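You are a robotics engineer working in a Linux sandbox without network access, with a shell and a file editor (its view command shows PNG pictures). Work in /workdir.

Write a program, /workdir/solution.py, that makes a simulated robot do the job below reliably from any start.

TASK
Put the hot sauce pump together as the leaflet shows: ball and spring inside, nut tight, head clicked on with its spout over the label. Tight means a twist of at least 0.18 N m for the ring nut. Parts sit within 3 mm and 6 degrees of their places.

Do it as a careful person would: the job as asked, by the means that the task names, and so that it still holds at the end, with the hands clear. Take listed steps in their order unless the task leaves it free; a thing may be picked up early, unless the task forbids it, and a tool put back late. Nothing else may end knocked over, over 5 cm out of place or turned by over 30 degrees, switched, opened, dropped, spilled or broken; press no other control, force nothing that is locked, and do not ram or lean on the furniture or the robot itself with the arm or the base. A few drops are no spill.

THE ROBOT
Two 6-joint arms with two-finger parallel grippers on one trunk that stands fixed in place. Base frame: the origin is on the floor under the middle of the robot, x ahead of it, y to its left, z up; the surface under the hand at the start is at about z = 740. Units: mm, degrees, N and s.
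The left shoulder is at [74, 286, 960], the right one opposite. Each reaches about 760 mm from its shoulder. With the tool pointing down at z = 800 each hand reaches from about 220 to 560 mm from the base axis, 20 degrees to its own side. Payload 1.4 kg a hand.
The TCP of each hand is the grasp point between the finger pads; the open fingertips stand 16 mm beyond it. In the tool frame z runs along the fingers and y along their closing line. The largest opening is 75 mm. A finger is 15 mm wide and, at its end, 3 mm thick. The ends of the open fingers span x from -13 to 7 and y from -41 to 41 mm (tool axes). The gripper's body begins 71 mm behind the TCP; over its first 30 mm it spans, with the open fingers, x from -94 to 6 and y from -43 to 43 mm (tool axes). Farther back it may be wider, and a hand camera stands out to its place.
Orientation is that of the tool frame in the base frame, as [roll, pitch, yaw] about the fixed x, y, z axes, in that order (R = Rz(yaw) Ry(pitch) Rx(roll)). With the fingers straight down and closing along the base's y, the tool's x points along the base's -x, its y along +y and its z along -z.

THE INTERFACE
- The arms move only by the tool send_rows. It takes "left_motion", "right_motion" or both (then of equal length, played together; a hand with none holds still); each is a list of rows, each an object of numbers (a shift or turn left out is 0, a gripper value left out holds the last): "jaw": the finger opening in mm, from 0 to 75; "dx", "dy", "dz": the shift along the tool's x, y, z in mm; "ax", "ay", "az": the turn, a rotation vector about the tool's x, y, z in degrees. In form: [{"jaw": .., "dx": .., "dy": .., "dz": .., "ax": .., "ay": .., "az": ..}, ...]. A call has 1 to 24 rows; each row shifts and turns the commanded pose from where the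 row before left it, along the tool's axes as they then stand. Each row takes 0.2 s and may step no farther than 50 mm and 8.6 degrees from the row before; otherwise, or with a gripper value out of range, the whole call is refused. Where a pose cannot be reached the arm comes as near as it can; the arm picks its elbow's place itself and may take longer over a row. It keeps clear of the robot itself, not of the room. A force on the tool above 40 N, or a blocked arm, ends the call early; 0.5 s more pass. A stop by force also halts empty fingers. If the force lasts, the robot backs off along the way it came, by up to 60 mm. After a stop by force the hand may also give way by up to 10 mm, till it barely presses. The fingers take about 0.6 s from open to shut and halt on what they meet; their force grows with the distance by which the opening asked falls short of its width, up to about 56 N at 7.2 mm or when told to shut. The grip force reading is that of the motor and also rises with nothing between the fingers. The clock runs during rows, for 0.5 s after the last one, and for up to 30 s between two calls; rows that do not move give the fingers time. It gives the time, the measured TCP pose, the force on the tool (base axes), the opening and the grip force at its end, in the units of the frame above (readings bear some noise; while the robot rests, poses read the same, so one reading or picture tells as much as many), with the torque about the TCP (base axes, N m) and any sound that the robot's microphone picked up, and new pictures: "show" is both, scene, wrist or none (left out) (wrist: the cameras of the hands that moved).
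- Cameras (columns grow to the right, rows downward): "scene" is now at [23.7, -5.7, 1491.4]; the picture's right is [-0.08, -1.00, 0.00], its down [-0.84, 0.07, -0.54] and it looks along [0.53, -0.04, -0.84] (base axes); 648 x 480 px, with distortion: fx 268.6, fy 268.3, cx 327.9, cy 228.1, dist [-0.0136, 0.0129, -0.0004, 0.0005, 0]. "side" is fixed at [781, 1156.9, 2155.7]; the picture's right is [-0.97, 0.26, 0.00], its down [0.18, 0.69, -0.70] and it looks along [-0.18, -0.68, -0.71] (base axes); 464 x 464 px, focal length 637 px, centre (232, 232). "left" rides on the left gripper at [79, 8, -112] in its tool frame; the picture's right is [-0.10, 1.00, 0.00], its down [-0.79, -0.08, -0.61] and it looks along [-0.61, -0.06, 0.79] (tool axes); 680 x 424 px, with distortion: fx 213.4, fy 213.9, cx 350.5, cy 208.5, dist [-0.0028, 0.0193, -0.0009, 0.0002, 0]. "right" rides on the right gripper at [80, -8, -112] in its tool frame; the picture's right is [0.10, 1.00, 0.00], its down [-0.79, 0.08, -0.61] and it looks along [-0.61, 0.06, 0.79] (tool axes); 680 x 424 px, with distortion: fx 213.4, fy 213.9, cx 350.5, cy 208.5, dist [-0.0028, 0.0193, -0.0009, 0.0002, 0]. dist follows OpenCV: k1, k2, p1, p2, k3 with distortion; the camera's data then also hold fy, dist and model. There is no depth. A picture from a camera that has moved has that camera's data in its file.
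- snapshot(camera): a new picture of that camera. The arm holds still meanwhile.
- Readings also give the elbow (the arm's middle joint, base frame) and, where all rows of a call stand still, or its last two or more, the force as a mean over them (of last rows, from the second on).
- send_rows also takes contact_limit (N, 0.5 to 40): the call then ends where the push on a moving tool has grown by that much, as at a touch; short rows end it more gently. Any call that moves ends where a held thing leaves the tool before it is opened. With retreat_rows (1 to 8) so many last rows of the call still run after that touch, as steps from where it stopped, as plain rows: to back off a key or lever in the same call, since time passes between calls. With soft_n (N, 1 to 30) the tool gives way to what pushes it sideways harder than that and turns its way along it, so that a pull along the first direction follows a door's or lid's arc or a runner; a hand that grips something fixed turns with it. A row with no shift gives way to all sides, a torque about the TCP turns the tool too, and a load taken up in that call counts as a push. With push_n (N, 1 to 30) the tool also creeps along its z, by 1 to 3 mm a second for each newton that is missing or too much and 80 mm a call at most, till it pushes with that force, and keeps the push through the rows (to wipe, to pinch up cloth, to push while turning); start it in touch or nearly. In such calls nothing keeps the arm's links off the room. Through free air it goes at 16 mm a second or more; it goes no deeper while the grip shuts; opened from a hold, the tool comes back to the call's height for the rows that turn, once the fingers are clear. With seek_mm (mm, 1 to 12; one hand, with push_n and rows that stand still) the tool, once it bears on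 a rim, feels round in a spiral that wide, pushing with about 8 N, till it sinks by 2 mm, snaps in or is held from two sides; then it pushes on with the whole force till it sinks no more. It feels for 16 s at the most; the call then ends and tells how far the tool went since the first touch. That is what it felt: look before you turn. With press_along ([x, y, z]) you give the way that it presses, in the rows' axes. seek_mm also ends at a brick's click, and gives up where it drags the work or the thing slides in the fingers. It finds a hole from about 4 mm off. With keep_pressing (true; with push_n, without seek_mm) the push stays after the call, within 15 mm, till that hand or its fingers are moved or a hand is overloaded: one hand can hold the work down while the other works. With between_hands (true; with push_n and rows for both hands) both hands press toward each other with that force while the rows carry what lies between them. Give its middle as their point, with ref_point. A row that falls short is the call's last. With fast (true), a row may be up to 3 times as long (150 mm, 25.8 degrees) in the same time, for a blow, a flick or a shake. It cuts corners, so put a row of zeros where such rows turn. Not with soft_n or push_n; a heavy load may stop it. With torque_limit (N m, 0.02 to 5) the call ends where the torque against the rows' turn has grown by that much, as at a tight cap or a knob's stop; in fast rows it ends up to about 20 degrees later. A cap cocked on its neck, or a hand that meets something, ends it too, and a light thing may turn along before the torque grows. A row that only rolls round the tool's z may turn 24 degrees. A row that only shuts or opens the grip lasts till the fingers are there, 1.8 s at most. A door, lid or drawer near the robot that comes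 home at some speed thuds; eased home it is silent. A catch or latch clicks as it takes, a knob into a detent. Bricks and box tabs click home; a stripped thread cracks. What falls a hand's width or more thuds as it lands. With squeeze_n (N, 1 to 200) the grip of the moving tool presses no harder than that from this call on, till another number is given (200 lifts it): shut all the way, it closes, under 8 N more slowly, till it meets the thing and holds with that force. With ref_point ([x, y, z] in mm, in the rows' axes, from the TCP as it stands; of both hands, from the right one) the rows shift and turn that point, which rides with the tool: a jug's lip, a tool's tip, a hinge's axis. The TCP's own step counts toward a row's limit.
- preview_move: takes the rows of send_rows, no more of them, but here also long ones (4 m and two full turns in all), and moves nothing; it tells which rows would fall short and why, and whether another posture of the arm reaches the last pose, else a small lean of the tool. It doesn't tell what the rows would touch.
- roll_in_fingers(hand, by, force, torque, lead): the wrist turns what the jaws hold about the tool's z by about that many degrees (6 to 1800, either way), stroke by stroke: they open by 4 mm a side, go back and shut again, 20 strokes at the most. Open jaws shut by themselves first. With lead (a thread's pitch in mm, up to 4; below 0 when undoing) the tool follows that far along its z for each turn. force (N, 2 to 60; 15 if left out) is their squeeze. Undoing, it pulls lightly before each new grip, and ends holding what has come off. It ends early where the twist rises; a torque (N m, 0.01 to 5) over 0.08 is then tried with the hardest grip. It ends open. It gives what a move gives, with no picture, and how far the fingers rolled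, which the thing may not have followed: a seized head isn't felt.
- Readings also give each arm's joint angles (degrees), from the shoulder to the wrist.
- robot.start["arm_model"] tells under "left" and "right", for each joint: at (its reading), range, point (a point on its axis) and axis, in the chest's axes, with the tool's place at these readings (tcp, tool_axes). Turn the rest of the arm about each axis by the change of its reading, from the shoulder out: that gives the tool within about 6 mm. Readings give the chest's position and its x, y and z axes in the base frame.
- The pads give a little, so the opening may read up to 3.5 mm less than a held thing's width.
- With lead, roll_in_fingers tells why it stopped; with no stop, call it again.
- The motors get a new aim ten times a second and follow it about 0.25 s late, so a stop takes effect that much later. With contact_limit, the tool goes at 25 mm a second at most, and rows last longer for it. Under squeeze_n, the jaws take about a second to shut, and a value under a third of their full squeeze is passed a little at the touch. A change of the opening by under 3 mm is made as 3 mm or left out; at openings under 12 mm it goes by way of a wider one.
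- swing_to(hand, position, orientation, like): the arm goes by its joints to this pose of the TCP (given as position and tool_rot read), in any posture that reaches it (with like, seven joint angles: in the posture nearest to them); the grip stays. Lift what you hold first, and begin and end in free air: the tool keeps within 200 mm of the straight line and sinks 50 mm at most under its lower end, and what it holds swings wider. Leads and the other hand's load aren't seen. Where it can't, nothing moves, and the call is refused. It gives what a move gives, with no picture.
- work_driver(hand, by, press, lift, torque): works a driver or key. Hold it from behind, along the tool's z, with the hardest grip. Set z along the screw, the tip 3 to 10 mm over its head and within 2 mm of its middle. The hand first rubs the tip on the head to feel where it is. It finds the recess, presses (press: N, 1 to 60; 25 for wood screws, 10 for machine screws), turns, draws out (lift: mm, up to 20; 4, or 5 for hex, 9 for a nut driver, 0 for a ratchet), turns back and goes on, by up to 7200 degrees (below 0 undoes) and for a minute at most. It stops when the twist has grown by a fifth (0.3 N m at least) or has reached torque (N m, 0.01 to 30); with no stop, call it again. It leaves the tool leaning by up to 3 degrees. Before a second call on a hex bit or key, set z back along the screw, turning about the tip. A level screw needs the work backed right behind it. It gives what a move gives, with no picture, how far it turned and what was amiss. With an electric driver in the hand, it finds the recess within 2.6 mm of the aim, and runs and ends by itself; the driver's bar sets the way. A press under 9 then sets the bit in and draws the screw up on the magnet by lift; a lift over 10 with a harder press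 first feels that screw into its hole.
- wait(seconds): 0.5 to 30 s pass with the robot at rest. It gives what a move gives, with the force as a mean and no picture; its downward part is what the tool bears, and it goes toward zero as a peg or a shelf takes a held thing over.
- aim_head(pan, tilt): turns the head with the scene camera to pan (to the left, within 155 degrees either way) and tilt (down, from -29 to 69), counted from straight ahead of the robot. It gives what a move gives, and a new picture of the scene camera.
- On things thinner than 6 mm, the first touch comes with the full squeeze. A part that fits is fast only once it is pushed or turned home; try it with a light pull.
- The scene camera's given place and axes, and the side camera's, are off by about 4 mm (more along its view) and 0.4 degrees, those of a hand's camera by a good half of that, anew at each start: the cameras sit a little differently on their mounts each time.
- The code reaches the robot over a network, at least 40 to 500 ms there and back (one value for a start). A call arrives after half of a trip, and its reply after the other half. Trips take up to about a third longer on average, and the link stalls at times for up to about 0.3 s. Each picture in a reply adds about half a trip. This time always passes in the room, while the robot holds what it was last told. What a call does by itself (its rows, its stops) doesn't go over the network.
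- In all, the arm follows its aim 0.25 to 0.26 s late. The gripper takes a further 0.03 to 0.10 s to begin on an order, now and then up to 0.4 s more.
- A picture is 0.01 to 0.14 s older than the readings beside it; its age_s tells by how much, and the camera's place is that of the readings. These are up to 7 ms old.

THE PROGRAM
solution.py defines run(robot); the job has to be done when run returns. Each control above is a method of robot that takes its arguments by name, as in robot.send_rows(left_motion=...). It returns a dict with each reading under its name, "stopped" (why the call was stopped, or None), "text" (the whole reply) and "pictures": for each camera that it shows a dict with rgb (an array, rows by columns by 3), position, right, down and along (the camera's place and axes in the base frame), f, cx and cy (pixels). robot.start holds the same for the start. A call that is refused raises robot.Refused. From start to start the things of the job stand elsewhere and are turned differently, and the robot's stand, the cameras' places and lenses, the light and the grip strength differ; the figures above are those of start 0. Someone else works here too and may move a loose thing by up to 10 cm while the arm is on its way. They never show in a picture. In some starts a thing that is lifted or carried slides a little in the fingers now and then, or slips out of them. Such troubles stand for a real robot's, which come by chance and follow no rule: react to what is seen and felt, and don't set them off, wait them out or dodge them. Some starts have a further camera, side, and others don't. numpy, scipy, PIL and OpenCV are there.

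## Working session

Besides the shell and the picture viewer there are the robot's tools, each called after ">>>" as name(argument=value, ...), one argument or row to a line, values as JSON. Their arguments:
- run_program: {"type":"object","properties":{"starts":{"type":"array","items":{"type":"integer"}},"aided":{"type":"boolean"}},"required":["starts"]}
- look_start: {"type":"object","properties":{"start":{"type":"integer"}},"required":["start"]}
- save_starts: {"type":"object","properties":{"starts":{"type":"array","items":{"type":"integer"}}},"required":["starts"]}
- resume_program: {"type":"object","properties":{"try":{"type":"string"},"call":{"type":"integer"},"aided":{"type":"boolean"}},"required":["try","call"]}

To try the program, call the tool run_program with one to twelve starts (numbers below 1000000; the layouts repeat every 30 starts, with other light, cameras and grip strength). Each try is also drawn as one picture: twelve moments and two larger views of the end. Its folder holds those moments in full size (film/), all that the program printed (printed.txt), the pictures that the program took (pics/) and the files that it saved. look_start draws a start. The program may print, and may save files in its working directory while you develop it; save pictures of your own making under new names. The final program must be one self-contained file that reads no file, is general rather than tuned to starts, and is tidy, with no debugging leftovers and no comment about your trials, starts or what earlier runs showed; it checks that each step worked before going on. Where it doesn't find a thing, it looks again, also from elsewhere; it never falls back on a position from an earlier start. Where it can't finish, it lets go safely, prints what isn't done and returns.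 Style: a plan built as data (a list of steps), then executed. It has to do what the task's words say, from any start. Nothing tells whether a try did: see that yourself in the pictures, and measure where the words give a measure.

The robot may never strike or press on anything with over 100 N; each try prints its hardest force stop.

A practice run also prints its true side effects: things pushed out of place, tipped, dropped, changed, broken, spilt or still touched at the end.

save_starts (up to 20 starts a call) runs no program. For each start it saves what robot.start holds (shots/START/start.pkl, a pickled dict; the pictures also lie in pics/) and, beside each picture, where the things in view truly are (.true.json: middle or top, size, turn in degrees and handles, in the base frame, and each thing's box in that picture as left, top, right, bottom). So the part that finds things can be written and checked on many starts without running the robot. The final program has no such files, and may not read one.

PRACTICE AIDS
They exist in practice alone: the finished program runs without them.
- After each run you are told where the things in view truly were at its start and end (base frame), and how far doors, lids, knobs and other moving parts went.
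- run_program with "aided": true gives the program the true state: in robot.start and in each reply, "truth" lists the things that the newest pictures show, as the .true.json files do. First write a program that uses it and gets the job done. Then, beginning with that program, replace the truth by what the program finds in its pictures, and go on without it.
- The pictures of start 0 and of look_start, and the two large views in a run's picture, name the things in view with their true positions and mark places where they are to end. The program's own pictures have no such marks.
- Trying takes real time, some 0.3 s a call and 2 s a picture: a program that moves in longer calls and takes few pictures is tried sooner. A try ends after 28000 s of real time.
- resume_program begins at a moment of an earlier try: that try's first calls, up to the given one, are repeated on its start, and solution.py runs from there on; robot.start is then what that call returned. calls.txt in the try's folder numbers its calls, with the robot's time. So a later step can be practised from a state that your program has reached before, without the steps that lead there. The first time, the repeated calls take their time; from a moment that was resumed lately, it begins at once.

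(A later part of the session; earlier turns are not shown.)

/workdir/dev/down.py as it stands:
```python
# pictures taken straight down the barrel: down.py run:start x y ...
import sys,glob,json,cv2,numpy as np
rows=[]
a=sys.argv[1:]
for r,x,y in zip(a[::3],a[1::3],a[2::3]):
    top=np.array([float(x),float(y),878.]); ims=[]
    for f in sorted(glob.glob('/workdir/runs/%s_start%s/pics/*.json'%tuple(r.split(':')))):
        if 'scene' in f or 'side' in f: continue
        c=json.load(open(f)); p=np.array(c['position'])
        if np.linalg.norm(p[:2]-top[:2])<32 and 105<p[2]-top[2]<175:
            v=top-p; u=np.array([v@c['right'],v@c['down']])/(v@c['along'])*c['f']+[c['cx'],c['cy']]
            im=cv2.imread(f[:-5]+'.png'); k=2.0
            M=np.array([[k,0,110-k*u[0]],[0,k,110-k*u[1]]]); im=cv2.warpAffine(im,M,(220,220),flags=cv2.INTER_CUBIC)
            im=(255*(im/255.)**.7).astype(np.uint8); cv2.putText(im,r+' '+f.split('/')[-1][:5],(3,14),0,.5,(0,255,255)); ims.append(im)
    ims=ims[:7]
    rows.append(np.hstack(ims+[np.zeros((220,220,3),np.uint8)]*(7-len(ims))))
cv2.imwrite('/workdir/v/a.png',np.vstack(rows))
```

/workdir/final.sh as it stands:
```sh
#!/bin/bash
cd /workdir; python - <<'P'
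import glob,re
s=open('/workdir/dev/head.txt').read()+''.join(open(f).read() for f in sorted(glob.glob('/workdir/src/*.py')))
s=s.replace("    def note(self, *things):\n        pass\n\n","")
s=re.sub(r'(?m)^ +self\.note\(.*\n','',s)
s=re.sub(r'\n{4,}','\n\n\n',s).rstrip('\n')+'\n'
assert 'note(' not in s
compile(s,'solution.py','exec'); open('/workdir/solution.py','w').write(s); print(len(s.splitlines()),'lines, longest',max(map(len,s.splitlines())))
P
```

```bash
cd /workdir && ./final.sh && python dev/lint.py; mkdir -p bak/17 && cp -r src solution.py bak/17/; md5sum solution.py; diff bak/16/solution.py solution.py; sed -n 1,480p solution.py
```

```text
2683 lines, longest 130
local edges {'eye'}
local depth {'eye'}
local floors {'free'}
f3e754b971f2c53700bc431efa671df4  solution.py
2293,2294c2293,2294
< # and how bright that ring is then at least, against the barrel's wall.
< INSIDE = {BALL: (3.0, 18.0, 0.4), SPRING: (11.5, 29.0, 0.54)}
---
> # and how bright that ring's shaded half is then at least, against that of the barrel's wall.
> INSIDE = {BALL: (3.0, 18.0, 0.4), SPRING: (11.5, 29.0, 0.42)}
2451,2452c2451,2453
<         ring, wall = (sampled(view.colour, view.pixels(carry(barrel, r * spokes(24) + z * Z))).mean()
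<                       for r, z in ((radius, height), (14.2, 70)))
---
>         rings = [sampled(view.colour, view.pixels(carry(barrel, r * spokes(24) + z * Z))).mean(1)
>                  for r, z in ((radius, height), (14.2, 70))]
>         ring, wall = ndimage.uniform_filter1d(rings, 13, mode="wrap").min(1)
"""Puts the hot sauce pump together as its leaflet shows.

The hands' cameras find the parts and keep watching them: each part's shape is fitted to the pictures, and a Kalman
filter draws from these fits both where the parts are and how far the arms stand from their readings. The job itself
is the list PLAN at the end of this file. Each step checks its outcome, and is tried again if that is not right.
"""

import copy
import itertools
import math
from dataclasses import dataclass, replace
from functools import cached_property

import cv2
import numpy as np
from scipy import ndimage
from scipy.spatial.transform import Rotation

# --------------------------------------------------------------------------- geometry (mm, degrees)

X, Y, Z = np.eye(3)
TABLE = 740.0


def norm(v):
    return float(np.linalg.norm(v))


def unit(v):
    v = np.asarray(v, float)
    return v / (np.linalg.norm(v, axis=-1, keepdims=True) + 1e-12)


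def turn(vector):
    """Rotation matrix of a rotation vector."""
    return cv2.Rodrigues(np.radians(np.asarray(vector, float)))[0]


def turn_of(matrix):
    """Rotation vector of a rotation matrix."""
    return Rotation.from_matrix(matrix[:3, :3]).as_rotvec(degrees=True)


def frame(position=(0, 0, 0), axes=np.eye(3)):
    pose = np.eye(4)
    pose[:3, :3], pose[:3, 3] = axes, position
    return pose


def inverse(pose):
    return frame(-pose[:3, :3].T @ pose[:3, 3], pose[:3, :3].T)


def carry(pose, points):
    return np.asarray(points, float) @ pose[:3, :3].T + pose[:3, 3]


def moved(pose, shift):
    return frame(pose[:3, 3] + shift, pose[:3, :3])


def nudged(pose, step):
    """The pose shifted by step[:3] and turned about its own origin by step[3:], in the outer axes."""
    return frame(pose[:3, 3] + step[:3], turn(step[3:]) @ pose[:3, :3])


def gap(pose, origin):
    """The step that nudges origin to pose."""
    return np.r_[pose[:3, 3] - origin[:3, 3], turn_of(pose[:3, :3] @ origin[:3, :3].T)]


def swing_onto(a, b):
    """The shortest rotation that takes direction a to direction b."""
    axis = np.cross(a, b)
    if norm(axis) < 1e-9:
        axis = np.cross(a, X if abs(unit(a)[0]) < 0.9 else Y)
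    return turn(unit(axis) * angle_between(a, b))


def angle_between(a, b):
    return math.degrees(math.atan2(norm(np.cross(a, b)), np.dot(a, b)))


def bearing(v):
    return math.degrees(math.atan2(v[1], v[0]))


def toward(degrees):
    return np.array([math.cos(math.radians(degrees)), math.sin(math.radians(degrees)), 0.0])


def wrap(degrees, period=360.0):
    return (degrees + period / 2) % period - period / 2


def flat(v):
    return np.array([v[0], v[1], 0.0])


# --------------------------------------------------------------------------- solids and their edges
# edges(eye) gives points, tangents, outward directions and whether each point lies on the outline
# (1: unless the thing itself lies behind it, 2: always);
# depth(eye, ends) gives how far each sight line from the eye to an end runs through the solid;
# distance(points) gives how far each point lies outside it.


def span_between(origin, step, low, high):
    step = np.where(np.abs(step) < 1e-9, 1e-9, step)
    a, b = (low - origin) / step, (high - origin) / step
    return np.minimum(a, b), np.maximum(a, b)


def span_within(origin, step, radius):
    a = np.einsum("ij,ij->i", step, step) + 1e-12
    b = step @ origin
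    root = np.sqrt(np.maximum(b * b - a * (origin @ origin - radius ** 2), 0))
    return (-b - root) / a, (-b + root) / a


def overlap(*spans):
    low, high = 0.0, 1.0
    for a, b in spans:
        low, high = np.maximum(low, a), np.minimum(high, b)
    return np.maximum(high - low, 0)


def outside_of(*excesses):
    return np.sqrt(sum(np.maximum(e, 0) ** 2 for e in excesses)) + np.minimum(np.max(excesses, axis=0), 0)


def spokes(count):
    a = (np.arange(count) + 0.5) * 2 * math.pi / count
    return np.c_[np.cos(a), np.sin(a), np.zeros(count)]


def segment(a, b, outward, outline, pitch):
    count = max(2, int(norm(b - a) / pitch))
    share = (np.arange(count)[:, None] + 0.5) / count
    return a + share * (b - a), np.tile(unit(b - a), (count, 1)), np.tile(outward, (count, 1)), np.full(count, int(outline))


@dataclass
class Round:
    """A cylinder along z, with a bore if that is given. Rims and mouths name the ends whose outer and inner edges show."""
    radius: float
    low: float
    high: float
    bore: float = 0.0
    rims: str = "low high"
    mouths: str = ""
    at: np.ndarray = None

    def edges(self, eye, pitch):
        found = []
        for name, z, up in (("low", self.low, -1), ("high", self.high, 1)):
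            for radius, side, shown in ((self.radius, 1, self.rims), (self.bore, -1, self.mouths or self.rims)):
                if radius and name in shown:
                    out = spokes(max(12, int(2 * math.pi * radius / pitch)))
                    points = radius * out + z * Z
                    wall_seen = side * np.einsum("ij,ij->i", out, eye - points) > 0
                    face_seen = up * (eye[2] - z) > 0
                    outward = side * out if face_seen else np.tile(up * Z, (len(out), 1))
                    keep = wall_seen | face_seen
                    found.append((points[keep], np.cross(Z, out)[keep], outward[keep], (wall_seen != face_seen)[keep] + 0))
        away = norm(eye[:2])
        if away > self.radius:
            for side in (-1, 1):
                out = toward(bearing(eye) + side * math.degrees(math.acos(self.radius / away)))
                found.append(segment(self.radius * out + self.low * Z, self.radius * out + self.high * Z, out, True, pitch))
        return found

    def depth(self, eye, ends):
        step = ends - eye
        spans = [span_between(eye[2], step[:, 2], self.low, self.high), span_within(eye[:2], step[:, :2], self.radius)]
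        inside = overlap(*spans)
        if self.bore:
            inside = inside - overlap(*spans, span_within(eye[:2], step[:, :2], self.bore))
        return inside * np.linalg.norm(step, axis=1)

    def distance(self, points):
        x, y, z = np.moveaxis(points, -1, 0)
        return outside_of(np.hypot(x, y) - self.radius, np.maximum(self.low - z, z - self.high))


@dataclass
class Turned:
    """A smooth body about the z axis, of which only the outline shows. Its profile lists radius and height."""
    profile: tuple
    at: np.ndarray = None

    def edges(self, eye, pitch):
        profile, found = np.array(self.profile, float), []
        normals = unit(np.diff(profile, axis=0)[:, ::-1] * (1, -1))
        grazing = (normals * (profile[:-1] - (0, eye[2]))).sum(1) / (normals[:, 0] * norm(eye[:2]) + 1e-9)
        limits = np.arccos(np.clip(grazing, -1, 1))

        def around(angles, pair):
            angles = np.atleast_1d(angles) + math.atan2(eye[1], eye[0])
            return np.c_[pair[0] * np.cos(angles), pair[0] * np.sin(angles), np.full(len(angles), pair[1])]

        for i, side in itertools.product(range(len(normals)), (1, -1)):
            if 0 < limits[i] < math.pi:
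                ends = [around(side * limits[i], pair)[0] for pair in (profile[i], profile[i + 1], normals[i])]
                found.append(segment(*ends, True, pitch))
            if i and limits[i] != limits[i - 1] and np.linalg.det(normals[i - 1:i + 1]) > 0:
                count = math.ceil(abs(limits[i] - limits[i - 1]) * profile[i, 0] / pitch)
                angles = side * (limits[i - 1] + (limits[i] - limits[i - 1]) * (np.arange(count) + 0.5) / count)
                outward = around(angles, unit(normals[i] + normals[i - 1]))
                found.append((around(angles, profile[i]), np.cross(Z, around(angles, (1, 0))), outward, np.full(count, 1)))
        return found

    @cached_property
    def core(self):
        return [Round(min(a[0], b[0]), a[1], b[1]) for a, b in zip(self.profile, self.profile[1:]) if b[1] > a[1]]

    def depth(self, eye, ends):
        return sum(piece.depth(eye, ends) for piece in self.core)

    def distance(self, points):
        return np.min([piece.distance(points) for piece in self.core], axis=0) - 1


@dataclass
class Block:
    """A box about the z axis."""
    half_x: float
    half_y: float
    low: float
    high: float
    creases: bool = True
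    at: np.ndarray = None

    def edges(self, eye, pitch):
        low, high = np.array([-self.half_x, -self.half_y, self.low]), np.array([self.half_x, self.half_y, self.high])
        seen, found = (eye < low, eye > high), []
        for along, i, j in ((0, 1, 2), (1, 0, 2), (2, 0, 1)):
            for m, n in ((0, 0), (0, 1), (1, 0), (1, 1)):
                if seen[m][i] + 0 + seen[n][j] in ((1, 2) if self.creases else (1,)):
                    a, outward = low.copy(), np.zeros(3)
                    a[i], a[j] = (low, high)[m][i], (low, high)[n][j]
                    b = a.copy()
                    b[along] = high[along]
                    outward[i if seen[n][j] else j] = 2 * (m if seen[n][j] else n) - 1
                    found.append(segment(a, b, outward, seen[m][i] != seen[n][j], 1.5 * pitch))
        return found

    def spans(self, eye, step, inset=0.0):
        halves = (self.half_x - inset, self.half_y - inset)
        return [span_between(eye[2], step[:, 2], self.low, self.high)] + [
            span_between(eye[i], step[:, i], -half, half) for i, half in enumerate(halves)]

    def depth(self, eye, ends):
        return overlap(*self.spans(eye, ends - eye)) * np.linalg.norm(ends - eye, axis=1)

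    def across(self, points):
        return outside_of(np.abs(points[..., 0]) - self.half_x, np.abs(points[..., 1]) - self.half_y)

    def distance(self, points):
        return outside_of(self.across(points), np.maximum(self.low - points[..., 2], points[..., 2] - self.high))


@dataclass
class Pot(Block):
    """An open box with rounded corners, whose rim shows as a bright line."""
    wall: float = 3.0
    corner: float = 4.5

    def edges(self, eye, pitch):
        half, found = np.array([self.half_x, self.half_y, 0.0]), []
        for out, along in ((X, Y), (-X, Y), (Y, X), (-Y, X)):
            run = (half - self.corner - 2) * along
            for inset, z, outward, on_rim in ((0, self.high, out, True), (self.wall, self.high, -out, True),
                                              (self.wall, self.low + 4.5, -out, False), (0.3, self.low + 0.7, out - Z, False)):
                middle = (half - inset) * out + z * Z
                found.append(segment(middle - run, middle + run, outward, 2 * on_rim, 1.5 * pitch))
        for signs in ((1, 1, 0), (1, -1, 0), (-1, 1, 0), (-1, -1, 0)):
            middle = (half - self.corner) * signs
            sides = Round(self.corner, self.low + 4, self.high - 4, rims="").edges(eye - middle, 1.5 * pitch)
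            found += [(p + middle, t, o, 0 * outline) for p, t, o, outline in sides if (o[0] * signs >= 0).all()]
        return found

    def depth(self, eye, ends):
        step, cut = ends - eye, self.half_x + self.half_y - self.corner
        spans = self.spans(eye, step) + [span_between(eye @ d, step @ d, -cut, cut) for d in (X + Y, X - Y)]
        return (overlap(*spans) - overlap(*spans, *self.spans(eye, step, self.wall))) * np.linalg.norm(step, axis=1)

    def across(self, points):
        return np.abs(super().across(points) + self.wall / 2) - self.wall / 2


@dataclass
class Sphere:
    radius: float
    at: np.ndarray = None

    def edges(self, eye, pitch):
        sine = self.radius / norm(eye)
        ring = spokes(max(12, int(2 * math.pi * self.radius / pitch))) @ swing_onto(Z, eye).T
        out = sine * unit(eye) + math.sqrt(max(1 - sine ** 2, 0)) * ring
        return [(self.radius * out, np.cross(unit(eye), ring), out, np.full(len(out), 1))]

    def depth(self, eye, ends):
        step = ends - eye
        return overlap(span_within(eye, step, self.radius)) * np.linalg.norm(step, axis=1)

    def distance(self, points):
        return np.linalg.norm(points, axis=-1) - self.radius


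@dataclass
class Wires:
    """Bare edges that hide nothing: each a start, an end and an outward direction."""
    lines: list
    at: np.ndarray = None

    def edges(self, eye, pitch):
        return [segment(a, b, outward, True, pitch) for a, b, outward in self.lines]

    def depth(self, eye, ends):
        return np.zeros(len(ends))


PLAIN, DARK, BRIGHT, RED, BLUE = (0, 0, 0), (-1, -1, -1), (1, 1, 1), (1, -0.7, -0.7), (-1, 0, 0.8)
WIRY = None


@dataclass
class Shape:
    """The solids of one thing. Its tint is the way its colour differs from what is usually behind it;
    a wiry thing stands out only by its texture."""
    solids: list
    tint: tuple = PLAIN

    def edges(self, eye, pitch):
        found = [(*np.zeros((3, 0, 3)), np.zeros(0, int))]
        for solid in self.solids:
            if solid.at is None:
                found += solid.edges(eye, pitch)
            else:
                axes = solid.at[:3, :3].T
                found += [(carry(solid.at, p), t @ axes, o @ axes, outline)
                          for p, t, o, outline in solid.edges(carry(inverse(solid.at), eye), pitch)]
        return [np.concatenate(column) for column in zip(*found)]

    def depth(self, eye, ends):
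        total = np.zeros(len(ends))
        for solid in self.solids:
            if solid.at is None:
                total += solid.depth(eye, ends)
            else:
                back = inverse(solid.at)
                total += solid.depth(carry(back, eye), carry(back, ends))
        return total

    def distance(self, points):
        return np.min([solid.distance(points if solid.at is None else carry(inverse(solid.at), points))
                       for solid in self.solids], axis=0)


# --------------------------------------------------------------------------- the arms' build

HANDS = ("left", "right")
MIRROR = {"left": -1, "right": 1}
SHOULDER = {"left": np.array([60.0, 300.0, 959.6]), "right": np.array([60.0, -300.0, 959.6])}
JOINT_LOW = np.array([-148.0, -88.0, 2.0, -88.0, 2.0, -118.0])
JOINT_HIGH = np.array([173.0, 118.0, 175.0, 88.0, 178.0, 118.0])
JOINT_ZERO = np.array([0.0, 0.0, 0.0, 0.0, 90.0, 0.0])
JOINT_AXIS = (2, 1, 1, 1, 0, 2)
LINK = np.array([(0, 0, 0), (20.5, 0, 0), (0, 0, 264), (-60, 0, 244.9), (0, 0, 74), (0, 0, 166)], float)
TCP_OFFSET = np.array([44.0, 0.0, 0.0])
FINGER_TIP = 16.0
FINGER_BACK = 6.0
# A finger's sections in the tool frame: z, its thickness, and x of its slanted edge.
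FINGER = np.array([(16, 3.0, -2.0), (13, 3.6, -5.2), (6, 4.9, -11.9), (-4, 6.5, -19.6), (-15, 9.2, -26.4),
                   (-30, 15.8, -36.4), (-45, 22.0, -47.5), (-71, 32.0, -94.0)])
FINGER_CORNERS = np.array([(FINGER_BACK, 0, FINGER_TIP), (FINGER[0, 2], 0, FINGER_TIP)])


def about(axis, degrees):
    """Rotation matrices about x, y or z (0, 1, 2), for any array of angles."""
    a = np.radians(degrees)
    i, j = (axis + 1) % 3, (axis + 2) % 3
    m = np.zeros(np.shape(a) + (3, 3))
    m[..., axis, axis] = 1
    m[..., i, i] = m[..., j, j] = np.cos(a)
    m[..., j, i], m[..., i, j] = np.sin(a), -np.sin(a)
    return m


def frames(positions, axes):
    poses = np.zeros(np.broadcast_shapes(np.shape(positions)[:-1], np.shape(axes)[:-2]) + (4, 4))
    poses[..., :3, :3], poses[..., :3, 3], poses[..., 3, 3] = axes, positions, 1
    return poses


def joint_sign(hand, index):
    return 1 if JOINT_AXIS[index] == 1 else MIRROR[hand]


def joint_frames(hand, joints):
    """Place and axes of each joint, for any array of postures."""
    joints = np.asarray(joints, float)
    place, axes, found = SHOULDER[hand], np.eye(3), []
    for i, axis in enumerate(JOINT_AXIS):
        place = place + axes @ LINK[i]
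        axes = axes @ about(axis, joint_sign(hand, i) * (joints[..., i] - JOINT_ZERO[i]))
        found.append((place, axes))
    return found


def tool_pose(hand, joints):
    place, axes = joint_frames(hand, joints)[-1]
    return frames(place + axes @ TCP_OFFSET, axes)


def posture_for(hand, poses):
    """Joint angles for any array of tool poses; not-a-number where a pose is out of reach."""
    axes = poses[..., :3, :3]
    wrist = poses[..., :3, 3] - axes @ (TCP_OFFSET + LINK[5]) - SHOULDER[hand]
    heading = np.degrees(np.arctan2(wrist[..., 1], wrist[..., 0]))
    axes = about(2, -heading) @ axes
    side = -np.degrees(np.arcsin(np.clip(axes[..., 1, 2], -1, 1)))
    pitch = np.arctan2(axes[..., 0, 2], axes[..., 2, 2]) % (2 * math.pi)
    rest = about(0, -side) @ about(1, -np.degrees(pitch)) @ axes
    roll = np.degrees(np.arctan2(rest[..., 1, 0], rest[..., 0, 0]))
    out = np.hypot(wrist[..., 0], wrist[..., 1]) - LINK[1, 0] - LINK[4, 2] * np.sin(pitch)
    up = wrist[..., 2] - LINK[4, 2] * np.cos(pitch)
    upper, fore = norm(LINK[2]), norm(LINK[3])
    cosine = (out ** 2 + up ** 2 - upper ** 2 - fore ** 2) / (2 * upper * fore)
    bend = np.arccos(np.where(np.abs(cosine) <= 1, cosine, np.nan))
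    shoulder = np.degrees(np.arctan2(out, up) - np.arctan2(fore * np.sin(bend), upper + fore * np.cos(bend)))
    elbow = np.degrees(bend + math.atan2(-LINK[3, 0], LINK[3, 2]))
    m = MIRROR[hand]
    return np.stack([m * heading, shoulder, elbow, np.degrees(pitch) - shoulder - elbow, 90 + m * side, m * roll], -1)


def room_in_joints(joints):
    """Degrees to the nearest joint stop or to a straight elbow; far below zero when out of reach."""
    room = np.minimum(joints - JOINT_LOW, JOINT_HIGH - joints).min(-1)
    return np.nan_to_num(np.minimum(room, (joints[..., 2] - 22.0) / 2), nan=-90.0)


def pointing(heading, tilt):
    """Tool axes with the fingers down, leaning by tilt toward the heading, and the camera behind them."""
    return about(2, heading) @ about(1, -np.asarray(tilt, float)) @ np.diag([-1.0, 1.0, -1.0])


def finger_outline(opening):
    """The fingers' edges as the hand's own camera sees them."""
    lines = []
    for side in (-1, 1):
        back = [np.array([FINGER_BACK, side * (opening / 2 + thick), z]) for z, thick, _ in FINGER[1:-1]]
        slant = [np.array([x, side * opening / 2, z]) for z, _, x in FINGER[1:-1]]
        lines += [(a, b, side * Y) for a, b in zip(back, back[1:])]
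        lines += [(a, b, -side * Y) for a, b in zip(slant, slant[1:])]
    return Shape([Wires(lines)], DARK)


def gripper_hulls(opening):
    """Corner points of convex pieces that cover the gripper, in the tool frame."""
    hulls = [np.array([(x, y, z) for x in (-94, 8) for y in (-50, 50) for z in (-68, -100)], float)]
    for side in (-1, 1):
        rings = [[(FINGER_BACK, side * opening / 2, z), (FINGER_BACK, side * (opening / 2 + thick), z),
                  (x, side * opening / 2, z)] for z, thick, x in FINGER]
        hulls += [np.array(a + b) for a, b in zip(rings, rings[1:])]
    return hulls


def hand_spheres(opening):
    """Centres and radii of spheres that cover the fingers, the gripper's body and the camera, in the tool frame."""
    spheres = []
    for z in (14, 9, 3, -4, -12, -21, -31, -43, -57):
        thick, slant = (np.interp(-z, -FINGER[:, 0], FINGER[:, i]) for i in (1, 2))
        r = thick / 2
        for x in np.linspace(FINGER_BACK - r, slant + r, 2 if z > 0 else 3):
            spheres += [(x, side * (opening / 2 + r), z, r - min(z, 0) / 15) for side in (-1, 1)]
    spheres += [(x, y, -86, 22) for x in (-78, -44, -10) for y in (-40, 0, 40)]
    spheres += [(-44, 0, -120, 45), (-44, 0, -166, 48), (20, 0, -128, 22), (52, 0, -128, 20)]
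    spheres += [(87, y, -118, 20) for y in (-14, 14)]
    return np.array(spheres, float)
```

>>> run_program(
  starts=[3000,3001,3002,3005,3008,3011],
)

```text
start 3000: the program ran to its end; ended at 1286 s after 399 calls; force stops 0; side effects: none; picture: runs/052_start3000/film.png
truly, at the start (base frame, mm): steel sauce jar middle [456.0, -98.0, 796.0], turned -112.0 degrees; pump lid middle [542.0, 109.0, 755.0], turned -93.0 degrees; pump barrel middle [659.0, -187.0, 792.0], turned -21.0 degrees; pump spring middle [558.0, -310.0, 774.0], turned -128.0 degrees; pump plunger middle [664.0, -69.0, 780.0], turned -120.0 degrees; portion collar middle [360.0, 44.0, 747.0], turned -41.0 degrees; ring nut middle [320.0, -330.0, 750.0], turned 137.0 degrees; spout head middle [432.0, 227.0, 754.0], turned -85.0 degrees; drying board middle [536.0, -291.0, 762.0], turned -99.0 degrees
truly, at the end (base frame, mm): steel sauce jar middle [332.0, -49.0, 796.0], turned -113.0 degrees; pump lid middle [333.0, -50.0, 860.0], turned -113.0 degrees; pump plunger middle [333.0, -50.0, 885.0], turned -93.0 degrees; portion collar middle [332.0, -50.0, 889.0], turned -109.0 degrees; ring nut middle [333.0, -50.0, 871.0], turned -153.0 degrees; spout head middle [293.0, -34.0, 926.0], turned -112.0 degrees; drying board middle [536.0, -291.0, 762.0], turned -99.0 degrees
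bring the jar within reach: the collar is not where it was
The pump is together.

start 3001: the program ran to its end; ended at 1301 s after 410 calls; force stops 0; side effects: none; picture: runs/052_start3001/film.png
truly, at the start (base frame, mm): steel sauce jar middle [563.0, 146.0, 796.0], turned 80.0 degrees; pump lid middle [330.0, 176.0, 755.0], turned 68.0 degrees; pump barrel middle [550.0, -292.0, 792.0], turned -46.0 degrees; valve ball middle [554.0, 13.0, 747.0], turned 7.0 degrees; pump spring middle [341.0, -180.0, 760.0], turned 57.0 degrees; pump plunger middle [435.0, -34.0, 780.0], turned -130.0 degrees; portion collar middle [446.0, 368.0, 747.0], turned 43.0 degrees; ring nut middle [336.0, 7.0, 750.0], turned 133.0 degrees; spout head middle [575.0, 381.0, 754.0], turned -68.0 degrees; drying board middle [470.0, -180.0, 762.0], turned -90.0 degrees
truly, at the end (base frame, mm): steel sauce jar middle [318.0, 53.0, 796.0], turned 80.0 degrees; pump lid middle [317.0, 53.0, 860.0], turned 79.0 degrees; portion collar middle [318.0, 54.0, 889.0], turned -14.0 degrees; ring nut middle [317.0, 53.0, 871.0], turned 134.0 degrees; spout head middle [360.0, 45.0, 926.0], turned 79.0 degrees
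The pump is together.

start 3002: the program ran to its end; ended at 1486 s after 462 calls; force stops 0; side effects: none; picture: runs/052_start3002/film.png
truly, at the start (base frame, mm): steel sauce jar middle [568.0, 6.0, 796.0], turned 32.0 degrees; pump lid middle [374.0, -48.0, 755.0], turned -86.0 degrees; pump barrel middle [259.0, -193.0, 792.0], turned 95.0 degrees; valve ball middle [349.0, -268.0, 761.0], turned -26.0 degrees; pump spring middle [416.0, -194.0, 774.0], turned -132.0 degrees; pump plunger middle [353.0, -395.0, 780.0], turned 76.0 degrees; portion collar middle [386.0, 54.0, 747.0], turned -96.0 degrees; ring nut middle [533.0, -423.0, 750.0], turned -32.0 degrees; spout head middle [556.0, 259.0, 754.0], turned -15.0 degrees; drying board middle [345.0, -229.0, 762.0], turned -100.0 degrees
truly, at the end (base frame, mm): steel sauce jar middle [391.0, 202.0, 796.0], turned 29.0 degrees; pump lid middle [391.0, 202.0, 860.0], turned 30.0 degrees; portion collar middle [390.0, 202.0, 889.0], turned -77.0 degrees; ring nut middle [391.0, 202.0, 871.0], turned -25.0 degrees; spout head middle [411.0, 165.0, 926.0], turned 30.0 degrees; drying board middle [345.0, -229.0, 762.0], turned -100.0 degrees
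The pump is together.

start 3005: the program ran to its end; ended at 1315 s after 431 calls; force stops 0; side effects: none; picture: runs/052_start3005/film.png
truly, at the start (base frame, mm): steel sauce jar middle [409.0, -84.0, 796.0], turned -115.0 degrees; pump lid middle [628.0, -61.0, 755.0], turned 172.0 degrees; pump barrel middle [480.0, -322.0, 806.0], turned 131.0 degrees; valve ball middle [560.0, -410.0, 747.0], turned -109.0 degrees; pump spring middle [400.0, -416.0, 760.0], turned 87.0 degrees; pump plunger middle [626.0, -217.0, 780.0], turned 58.0 degrees; portion collar middle [523.0, 303.0, 747.0], turned 25.0 degrees; ring nut middle [484.0, -471.0, 750.0], turned 172.0 degrees; spout head middle [540.0, 152.0, 754.0], turned -35.0 degrees; drying board middle [480.0, -280.0, 762.0], turned -96.0 degrees
truly, at the end (base frame, mm): steel sauce jar middle [325.0, -60.0, 796.0], turned -113.0 degrees; pump lid middle [325.0, -59.0, 860.0], turned 67.0 degrees; pump barrel middle [325.0, -60.0, 826.0], turned 180.0 degrees; pump plunger middle [325.0, -59.0, 885.0], turned 80.0 degrees; portion collar middle [324.0, -59.0, 889.0], turned -37.0 degrees; ring nut middle [325.0, -59.0, 871.0], turned -134.0 degrees; spout head middle [285.0, -42.0, 925.0], turned -113.0 degrees; drying board middle [480.0, -280.0, 762.0], turned -96.0 degrees
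bring the jar within reach: the jar is not where it was
The pump is together.

start 3008: the program ran to its end; ended at 1329 s after 422 calls; force stops 0; side effects: none; picture: runs/052_start3008/film.png
truly, at the start (base frame, mm): steel sauce jar middle [437.0, -117.0, 796.0], turned -90.0 degrees; pump lid middle [337.0, 84.0, 755.0], turned -110.0 degrees; pump barrel middle [527.0, -306.0, 792.0], turned 90.0 degrees; valve ball middle [558.0, -584.0, 747.0], turned -84.0 degrees; pump spring middle [410.0, -469.0, 760.0], turned 172.0 degrees; pump plunger middle [588.0, -277.0, 780.0], turned 151.0 degrees; portion collar middle [665.0, -15.0, 747.0], turned -173.0 degrees; ring nut middle [448.0, -231.0, 750.0], turned -95.0 degrees; spout head middle [633.0, 103.0, 754.0], turned -66.0 degrees; drying board middle [536.0, -402.0, 762.0], turned -85.0 degrees
truly, at the end (base frame, mm): steel sauce jar middle [302.0, -48.0, 796.0], turned -88.0 degrees; pump lid middle [302.0, -48.0, 860.0], turned -89.0 degrees; pump barrel middle [303.0, -48.0, 826.0], turned 133.0 degrees; pump spring middle [302.0, -49.0, 825.0], turned -118.0 degrees; pump plunger middle [303.0, -48.0, 885.0], turned -166.0 degrees; portion collar middle [302.0, -48.0, 889.0], turned -153.0 degrees; ring nut middle [302.0, -48.0, 871.0], turned -68.0 degrees; spout head middle [260.0, -49.0, 926.0], turned -88.0 degrees; drying board middle [536.0, -402.0, 762.0], turned -85.0 degrees; red tape gun middle [379.0, 709.0, 769.0], turned 10.0 degrees
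The pump is together.

start 3011: the program ran to its end; ended at 1369 s after 392 calls; force stops 0; side effects: none; picture: runs/052_start3011/film.png
truly, at the start (base frame, mm): steel sauce jar middle [489.0, -141.0, 796.0], turned 17.0 degrees; pump lid middle [500.0, 65.0, 755.0], turned -112.0 degrees; pump barrel middle [362.0, -37.0, 792.0], turned -54.0 degrees; valve ball middle [392.0, -359.0, 747.0], turned 151.0 degrees; pump plunger middle [606.0, -146.0, 780.0], turned 77.0 degrees; portion collar middle [348.0, -167.0, 747.0], turned -157.0 degrees; ring nut middle [396.0, -519.0, 750.0], turned 1.0 degrees; spout head middle [443.0, 233.0, 754.0], turned 76.0 degrees; drying board middle [576.0, -344.0, 762.0], turned -71.0 degrees
truly, at the end (base frame, mm): steel sauce jar middle [314.0, -59.0, 796.0], turned 15.0 degrees; pump lid middle [315.0, -59.0, 860.0], turned -165.0 degrees; portion collar middle [315.0, -59.0, 889.0], turned -27.0 degrees; ring nut middle [315.0, -59.0, 871.0], turned 74.0 degrees; spout head middle [327.0, -99.0, 926.0], turned 16.0 degrees; drying board middle [576.0, -343.0, 762.0], turned -70.0 degrees; red tape gun middle [329.0, 759.0, 769.0], turned 10.0 degrees
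The pump is together.
```

```bash
cd /workdir && python dev/down.py 052:3000 332 -49 052:3001 318 53 052:3002 391 202 052:3005 325 -60 052:3008 302 -48 052:3011 314 -59; cp v/a.png v/down052.png
```

```text
(no output)
```

View /workdir/v/down052.png

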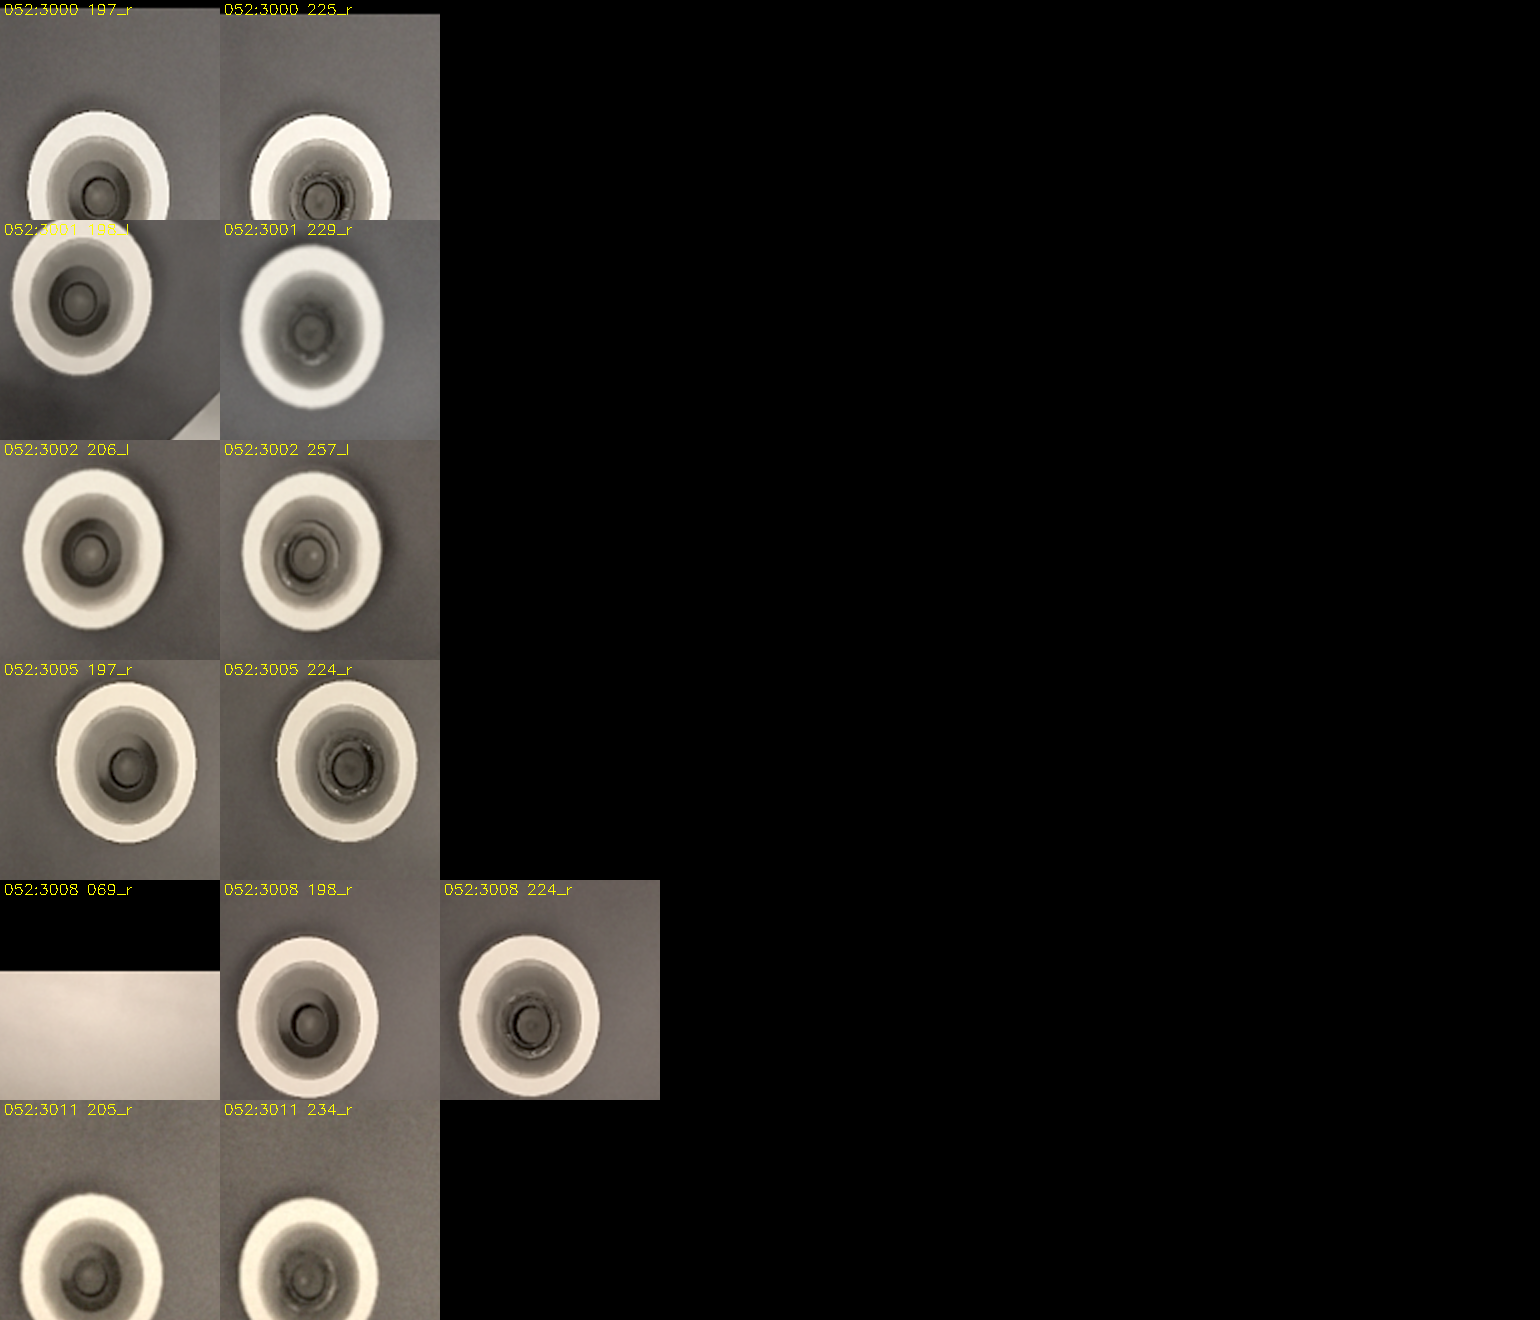

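>>> run_program(
  starts=[3014,3017,3019,3022,3023,3027],
)

```text
start 3014: the program ran to its end; ended at 1534 s after 458 calls; force stops 0; side effects: none; picture: runs/053_start3014/film.png
truly, at the start (base frame, mm): steel sauce jar middle [472.0, -49.0, 796.0], turned -92.0 degrees; pump lid middle [345.0, 133.0, 755.0], turned -38.0 degrees; pump barrel middle [555.0, -391.0, 792.0], turned 29.0 degrees; valve ball middle [390.0, -399.0, 747.0], turned 135.0 degrees; pump spring middle [452.0, -353.0, 751.0], turned -5.0 degrees; pump plunger middle [380.0, -180.0, 780.0], turned 8.0 degrees; portion collar middle [386.0, 307.0, 747.0], turned -43.0 degrees; ring nut middle [610.0, -35.0, 750.0], turned 21.0 degrees; spout head middle [558.0, 275.0, 754.0], turned 8.0 degrees; drying board middle [473.0, -239.0, 762.0], turned -88.0 degrees
truly, at the end (base frame, mm): steel sauce jar middle [308.0, -67.0, 796.0], turned -92.0 degrees; pump lid middle [309.0, -68.0, 860.0], turned -92.0 degrees; pump barrel middle [308.0, -68.0, 826.0], turned 83.0 degrees; pump spring middle [308.0, -68.0, 825.0], turned -16.0 degrees; pump plunger middle [308.0, -67.0, 885.0], turned 37.0 degrees; portion collar middle [308.0, -67.0, 889.0], turned -101.0 degrees; ring nut middle [309.0, -68.0, 871.0], turned 8.0 degrees; spout head middle [265.0, -65.0, 926.0], turned -93.0 degrees; drying board middle [473.0, -239.0, 762.0], turned -88.0 degrees
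put the lid on the jar: the lid is not where it was
The pump is together.

start 3017: the program ran to its end; ended at 1158 s after 364 calls; force stops 0; side effects: none; picture: runs/053_start3017/film.png
truly, at the start (base frame, mm): steel sauce jar middle [511.0, -22.0, 796.0], turned -3.0 degrees; pump lid middle [594.0, 153.0, 755.0], turned -101.0 degrees; pump barrel middle [483.0, -387.0, 792.0], turned 108.0 degrees; valve ball middle [533.0, -375.0, 747.0], turned -78.0 degrees; pump spring middle [596.0, -224.0, 774.0], turned -71.0 degrees; pump plunger middle [394.0, -113.0, 780.0], turned 32.0 degrees; portion collar middle [445.0, 161.0, 747.0], turned -2.0 degrees; ring nut middle [388.0, -199.0, 750.0], turned 0.0 degrees; spout head middle [313.0, -13.0, 754.0], turned -29.0 degrees; drying board middle [610.0, -217.0, 762.0], turned -116.0 degrees
truly, at the end (base frame, mm): steel sauce jar middle [286.0, 65.0, 796.0], turned -3.0 degrees; pump lid middle [286.0, 66.0, 860.0], turned 176.0 degrees; portion collar middle [285.0, 65.0, 889.0], turned -37.0 degrees; ring nut middle [286.0, 66.0, 871.0], turned 31.0 degrees; spout head middle [283.0, 23.0, 926.0], turned -3.0 degrees
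The pump is together.

start 3019: the program ran to its end; ended at 1313 s after 444 calls; force stops 0; side effects: none; picture: runs/053_start3019/film.png
truly, at the start (base frame, mm): steel sauce jar middle [462.0, -58.0, 796.0], turned -95.0 degrees; pump lid middle [571.0, 221.0, 755.0], turned 179.0 degrees; pump barrel middle [346.0, -160.0, 792.0], turned -114.0 degrees; valve ball middle [439.0, -467.0, 747.0], turned 95.0 degrees; pump spring middle [465.0, -419.0, 760.0], turned -110.0 degrees; pump plunger middle [392.0, -438.0, 780.0], turned 112.0 degrees; portion collar middle [343.0, 32.0, 747.0], turned 43.0 degrees; ring nut middle [218.0, -191.0, 750.0], turned 3.0 degrees; spout head middle [598.0, -40.0, 754.0], turned 8.0 degrees; drying board middle [470.0, -280.0, 762.0], turned -90.0 degrees
truly, at the end (base frame, mm): steel sauce jar middle [309.0, -38.0, 796.0], turned -96.0 degrees; pump lid middle [310.0, -38.0, 860.0], turned 85.0 degrees; pump barrel middle [309.0, -39.0, 826.0], turned -91.0 degrees; pump spring middle [309.0, -40.0, 825.0], turned -41.0 degrees; pump plunger middle [309.0, -39.0, 885.0], turned 173.0 degrees; portion collar middle [309.0, -38.0, 889.0], turned 134.0 degrees; ring nut middle [310.0, -38.0, 871.0], turned -19.0 degrees; spout head middle [267.0, -34.0, 926.0], turned -97.0 degrees; drying board middle [470.0, -280.0, 762.0], turned -90.0 degrees
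The pump is together.

start 3022: the program ran to its end; ended at 1334 s after 411 calls; force stops 0; side effects: none; picture: runs/053_start3022/film.png
truly, at the start (base frame, mm): steel sauce jar middle [513.0, -154.0, 796.0], turned 8.0 degrees; pump lid middle [532.0, 60.0, 755.0], turned -73.0 degrees; pump barrel middle [383.0, -117.0, 792.0], turned 71.0 degrees; valve ball middle [440.0, -432.0, 747.0], turned -120.0 degrees; pump spring middle [553.0, -316.0, 774.0], turned 35.0 degrees; pump plunger middle [490.0, -525.0, 780.0], turned -130.0 degrees; portion collar middle [649.0, -97.0, 747.0], turned 148.0 degrees; ring nut middle [537.0, -455.0, 750.0], turned -89.0 degrees; spout head middle [659.0, -251.0, 754.0], turned -33.0 degrees; drying board middle [520.0, -330.0, 762.0], turned -90.0 degrees
truly, at the end (base frame, mm): steel sauce jar middle [280.0, -84.0, 796.0], turned 8.0 degrees; pump lid middle [280.0, -84.0, 860.0], turned -172.0 degrees; pump barrel middle [280.0, -85.0, 826.0], turned 89.0 degrees; valve ball middle [279.0, -84.0, 793.0], turned -116.0 degrees; pump spring middle [280.0, -86.0, 825.0], turned -173.0 degrees; pump plunger middle [280.0, -84.0, 885.0], turned -61.0 degrees; portion collar middle [280.0, -84.0, 889.0], turned -172.0 degrees; ring nut middle [280.0, -84.0, 871.0], turned -11.0 degrees; spout head middle [286.0, -127.0, 926.0], turned 8.0 degrees; drying board middle [520.0, -330.0, 762.0], turned -90.0 degrees; red tape gun middle [379.0, 759.0, 769.0], turned 10.0 degrees
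The pump is together.

start 3023: the program ran to its end; ended at 1363 s after 405 calls; force stops 0; side effects: none; picture: runs/053_start3023/film.png
truly, at the start (base frame, mm): steel sauce jar middle [521.0, -1.0, 796.0], turned -112.0 degrees; pump lid middle [263.0, 218.0, 755.0], turned -87.0 degrees; pump barrel middle [331.0, -229.0, 792.0], turned 14.0 degrees; valve ball middle [429.0, -120.0, 761.0], turned 50.0 degrees; pump spring middle [593.0, -168.0, 760.0], turned -71.0 degrees; pump plunger middle [474.0, -194.0, 794.0], turned 96.0 degrees; portion collar middle [377.0, -14.0, 747.0], turned -49.0 degrees; ring nut middle [408.0, -408.0, 750.0], turned -29.0 degrees; spout head middle [485.0, 220.0, 754.0], turned 173.0 degrees; drying board middle [479.0, -189.0, 762.0], turned -99.0 degrees
truly, at the end (base frame, mm): steel sauce jar middle [315.0, 21.0, 796.0], turned -113.0 degrees; pump lid middle [315.0, 21.0, 860.0], turned -114.0 degrees; portion collar middle [314.0, 21.0, 889.0], turned -138.0 degrees; ring nut middle [315.0, 21.0, 871.0], turned 30.0 degrees; spout head middle [276.0, 39.0, 926.0], turned -115.0 degrees
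put the lid on the jar: the lid is not where it was
The pump is together.

start 3027: the program ran to its end; ended at 1256 s after 422 calls; force stops 0; side effects: none; picture: runs/053_start3027/film.png
truly, at the start (base frame, mm): steel sauce jar middle [552.0, -27.0, 796.0], turned 48.0 degrees; pump lid middle [265.0, -24.0, 755.0], turned 163.0 degrees; pump barrel middle [331.0, -269.0, 792.0], turned -152.0 degrees; valve ball middle [513.0, -320.0, 761.0], turned 39.0 degrees; pump spring middle [507.0, -419.0, 760.0], turned -133.0 degrees; pump plunger middle [428.0, -395.0, 780.0], turned 26.0 degrees; portion collar middle [412.0, 77.0, 747.0], turned -157.0 degrees; ring nut middle [613.0, -169.0, 750.0], turned 68.0 degrees; spout head middle [418.0, 336.0, 754.0], turned -148.0 degrees; drying board middle [469.0, -259.0, 762.0], turned -109.0 degrees
truly, at the end (base frame, mm): steel sauce jar middle [325.0, -61.0, 796.0], turned 50.0 degrees; pump lid middle [325.0, -61.0, 860.0], turned 50.0 degrees; pump plunger middle [326.0, -61.0, 885.0], turned 88.0 degrees; portion collar middle [326.0, -61.0, 889.0], turned 177.0 degrees; ring nut middle [325.0, -61.0, 871.0], turned 89.0 degrees; spout head middle [359.0, -88.0, 926.0], turned 50.0 degrees; drying board middle [469.0, -259.0, 762.0], turned -109.0 degrees
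put the lid on the jar: the lid is not where it was
The pump is together.
```

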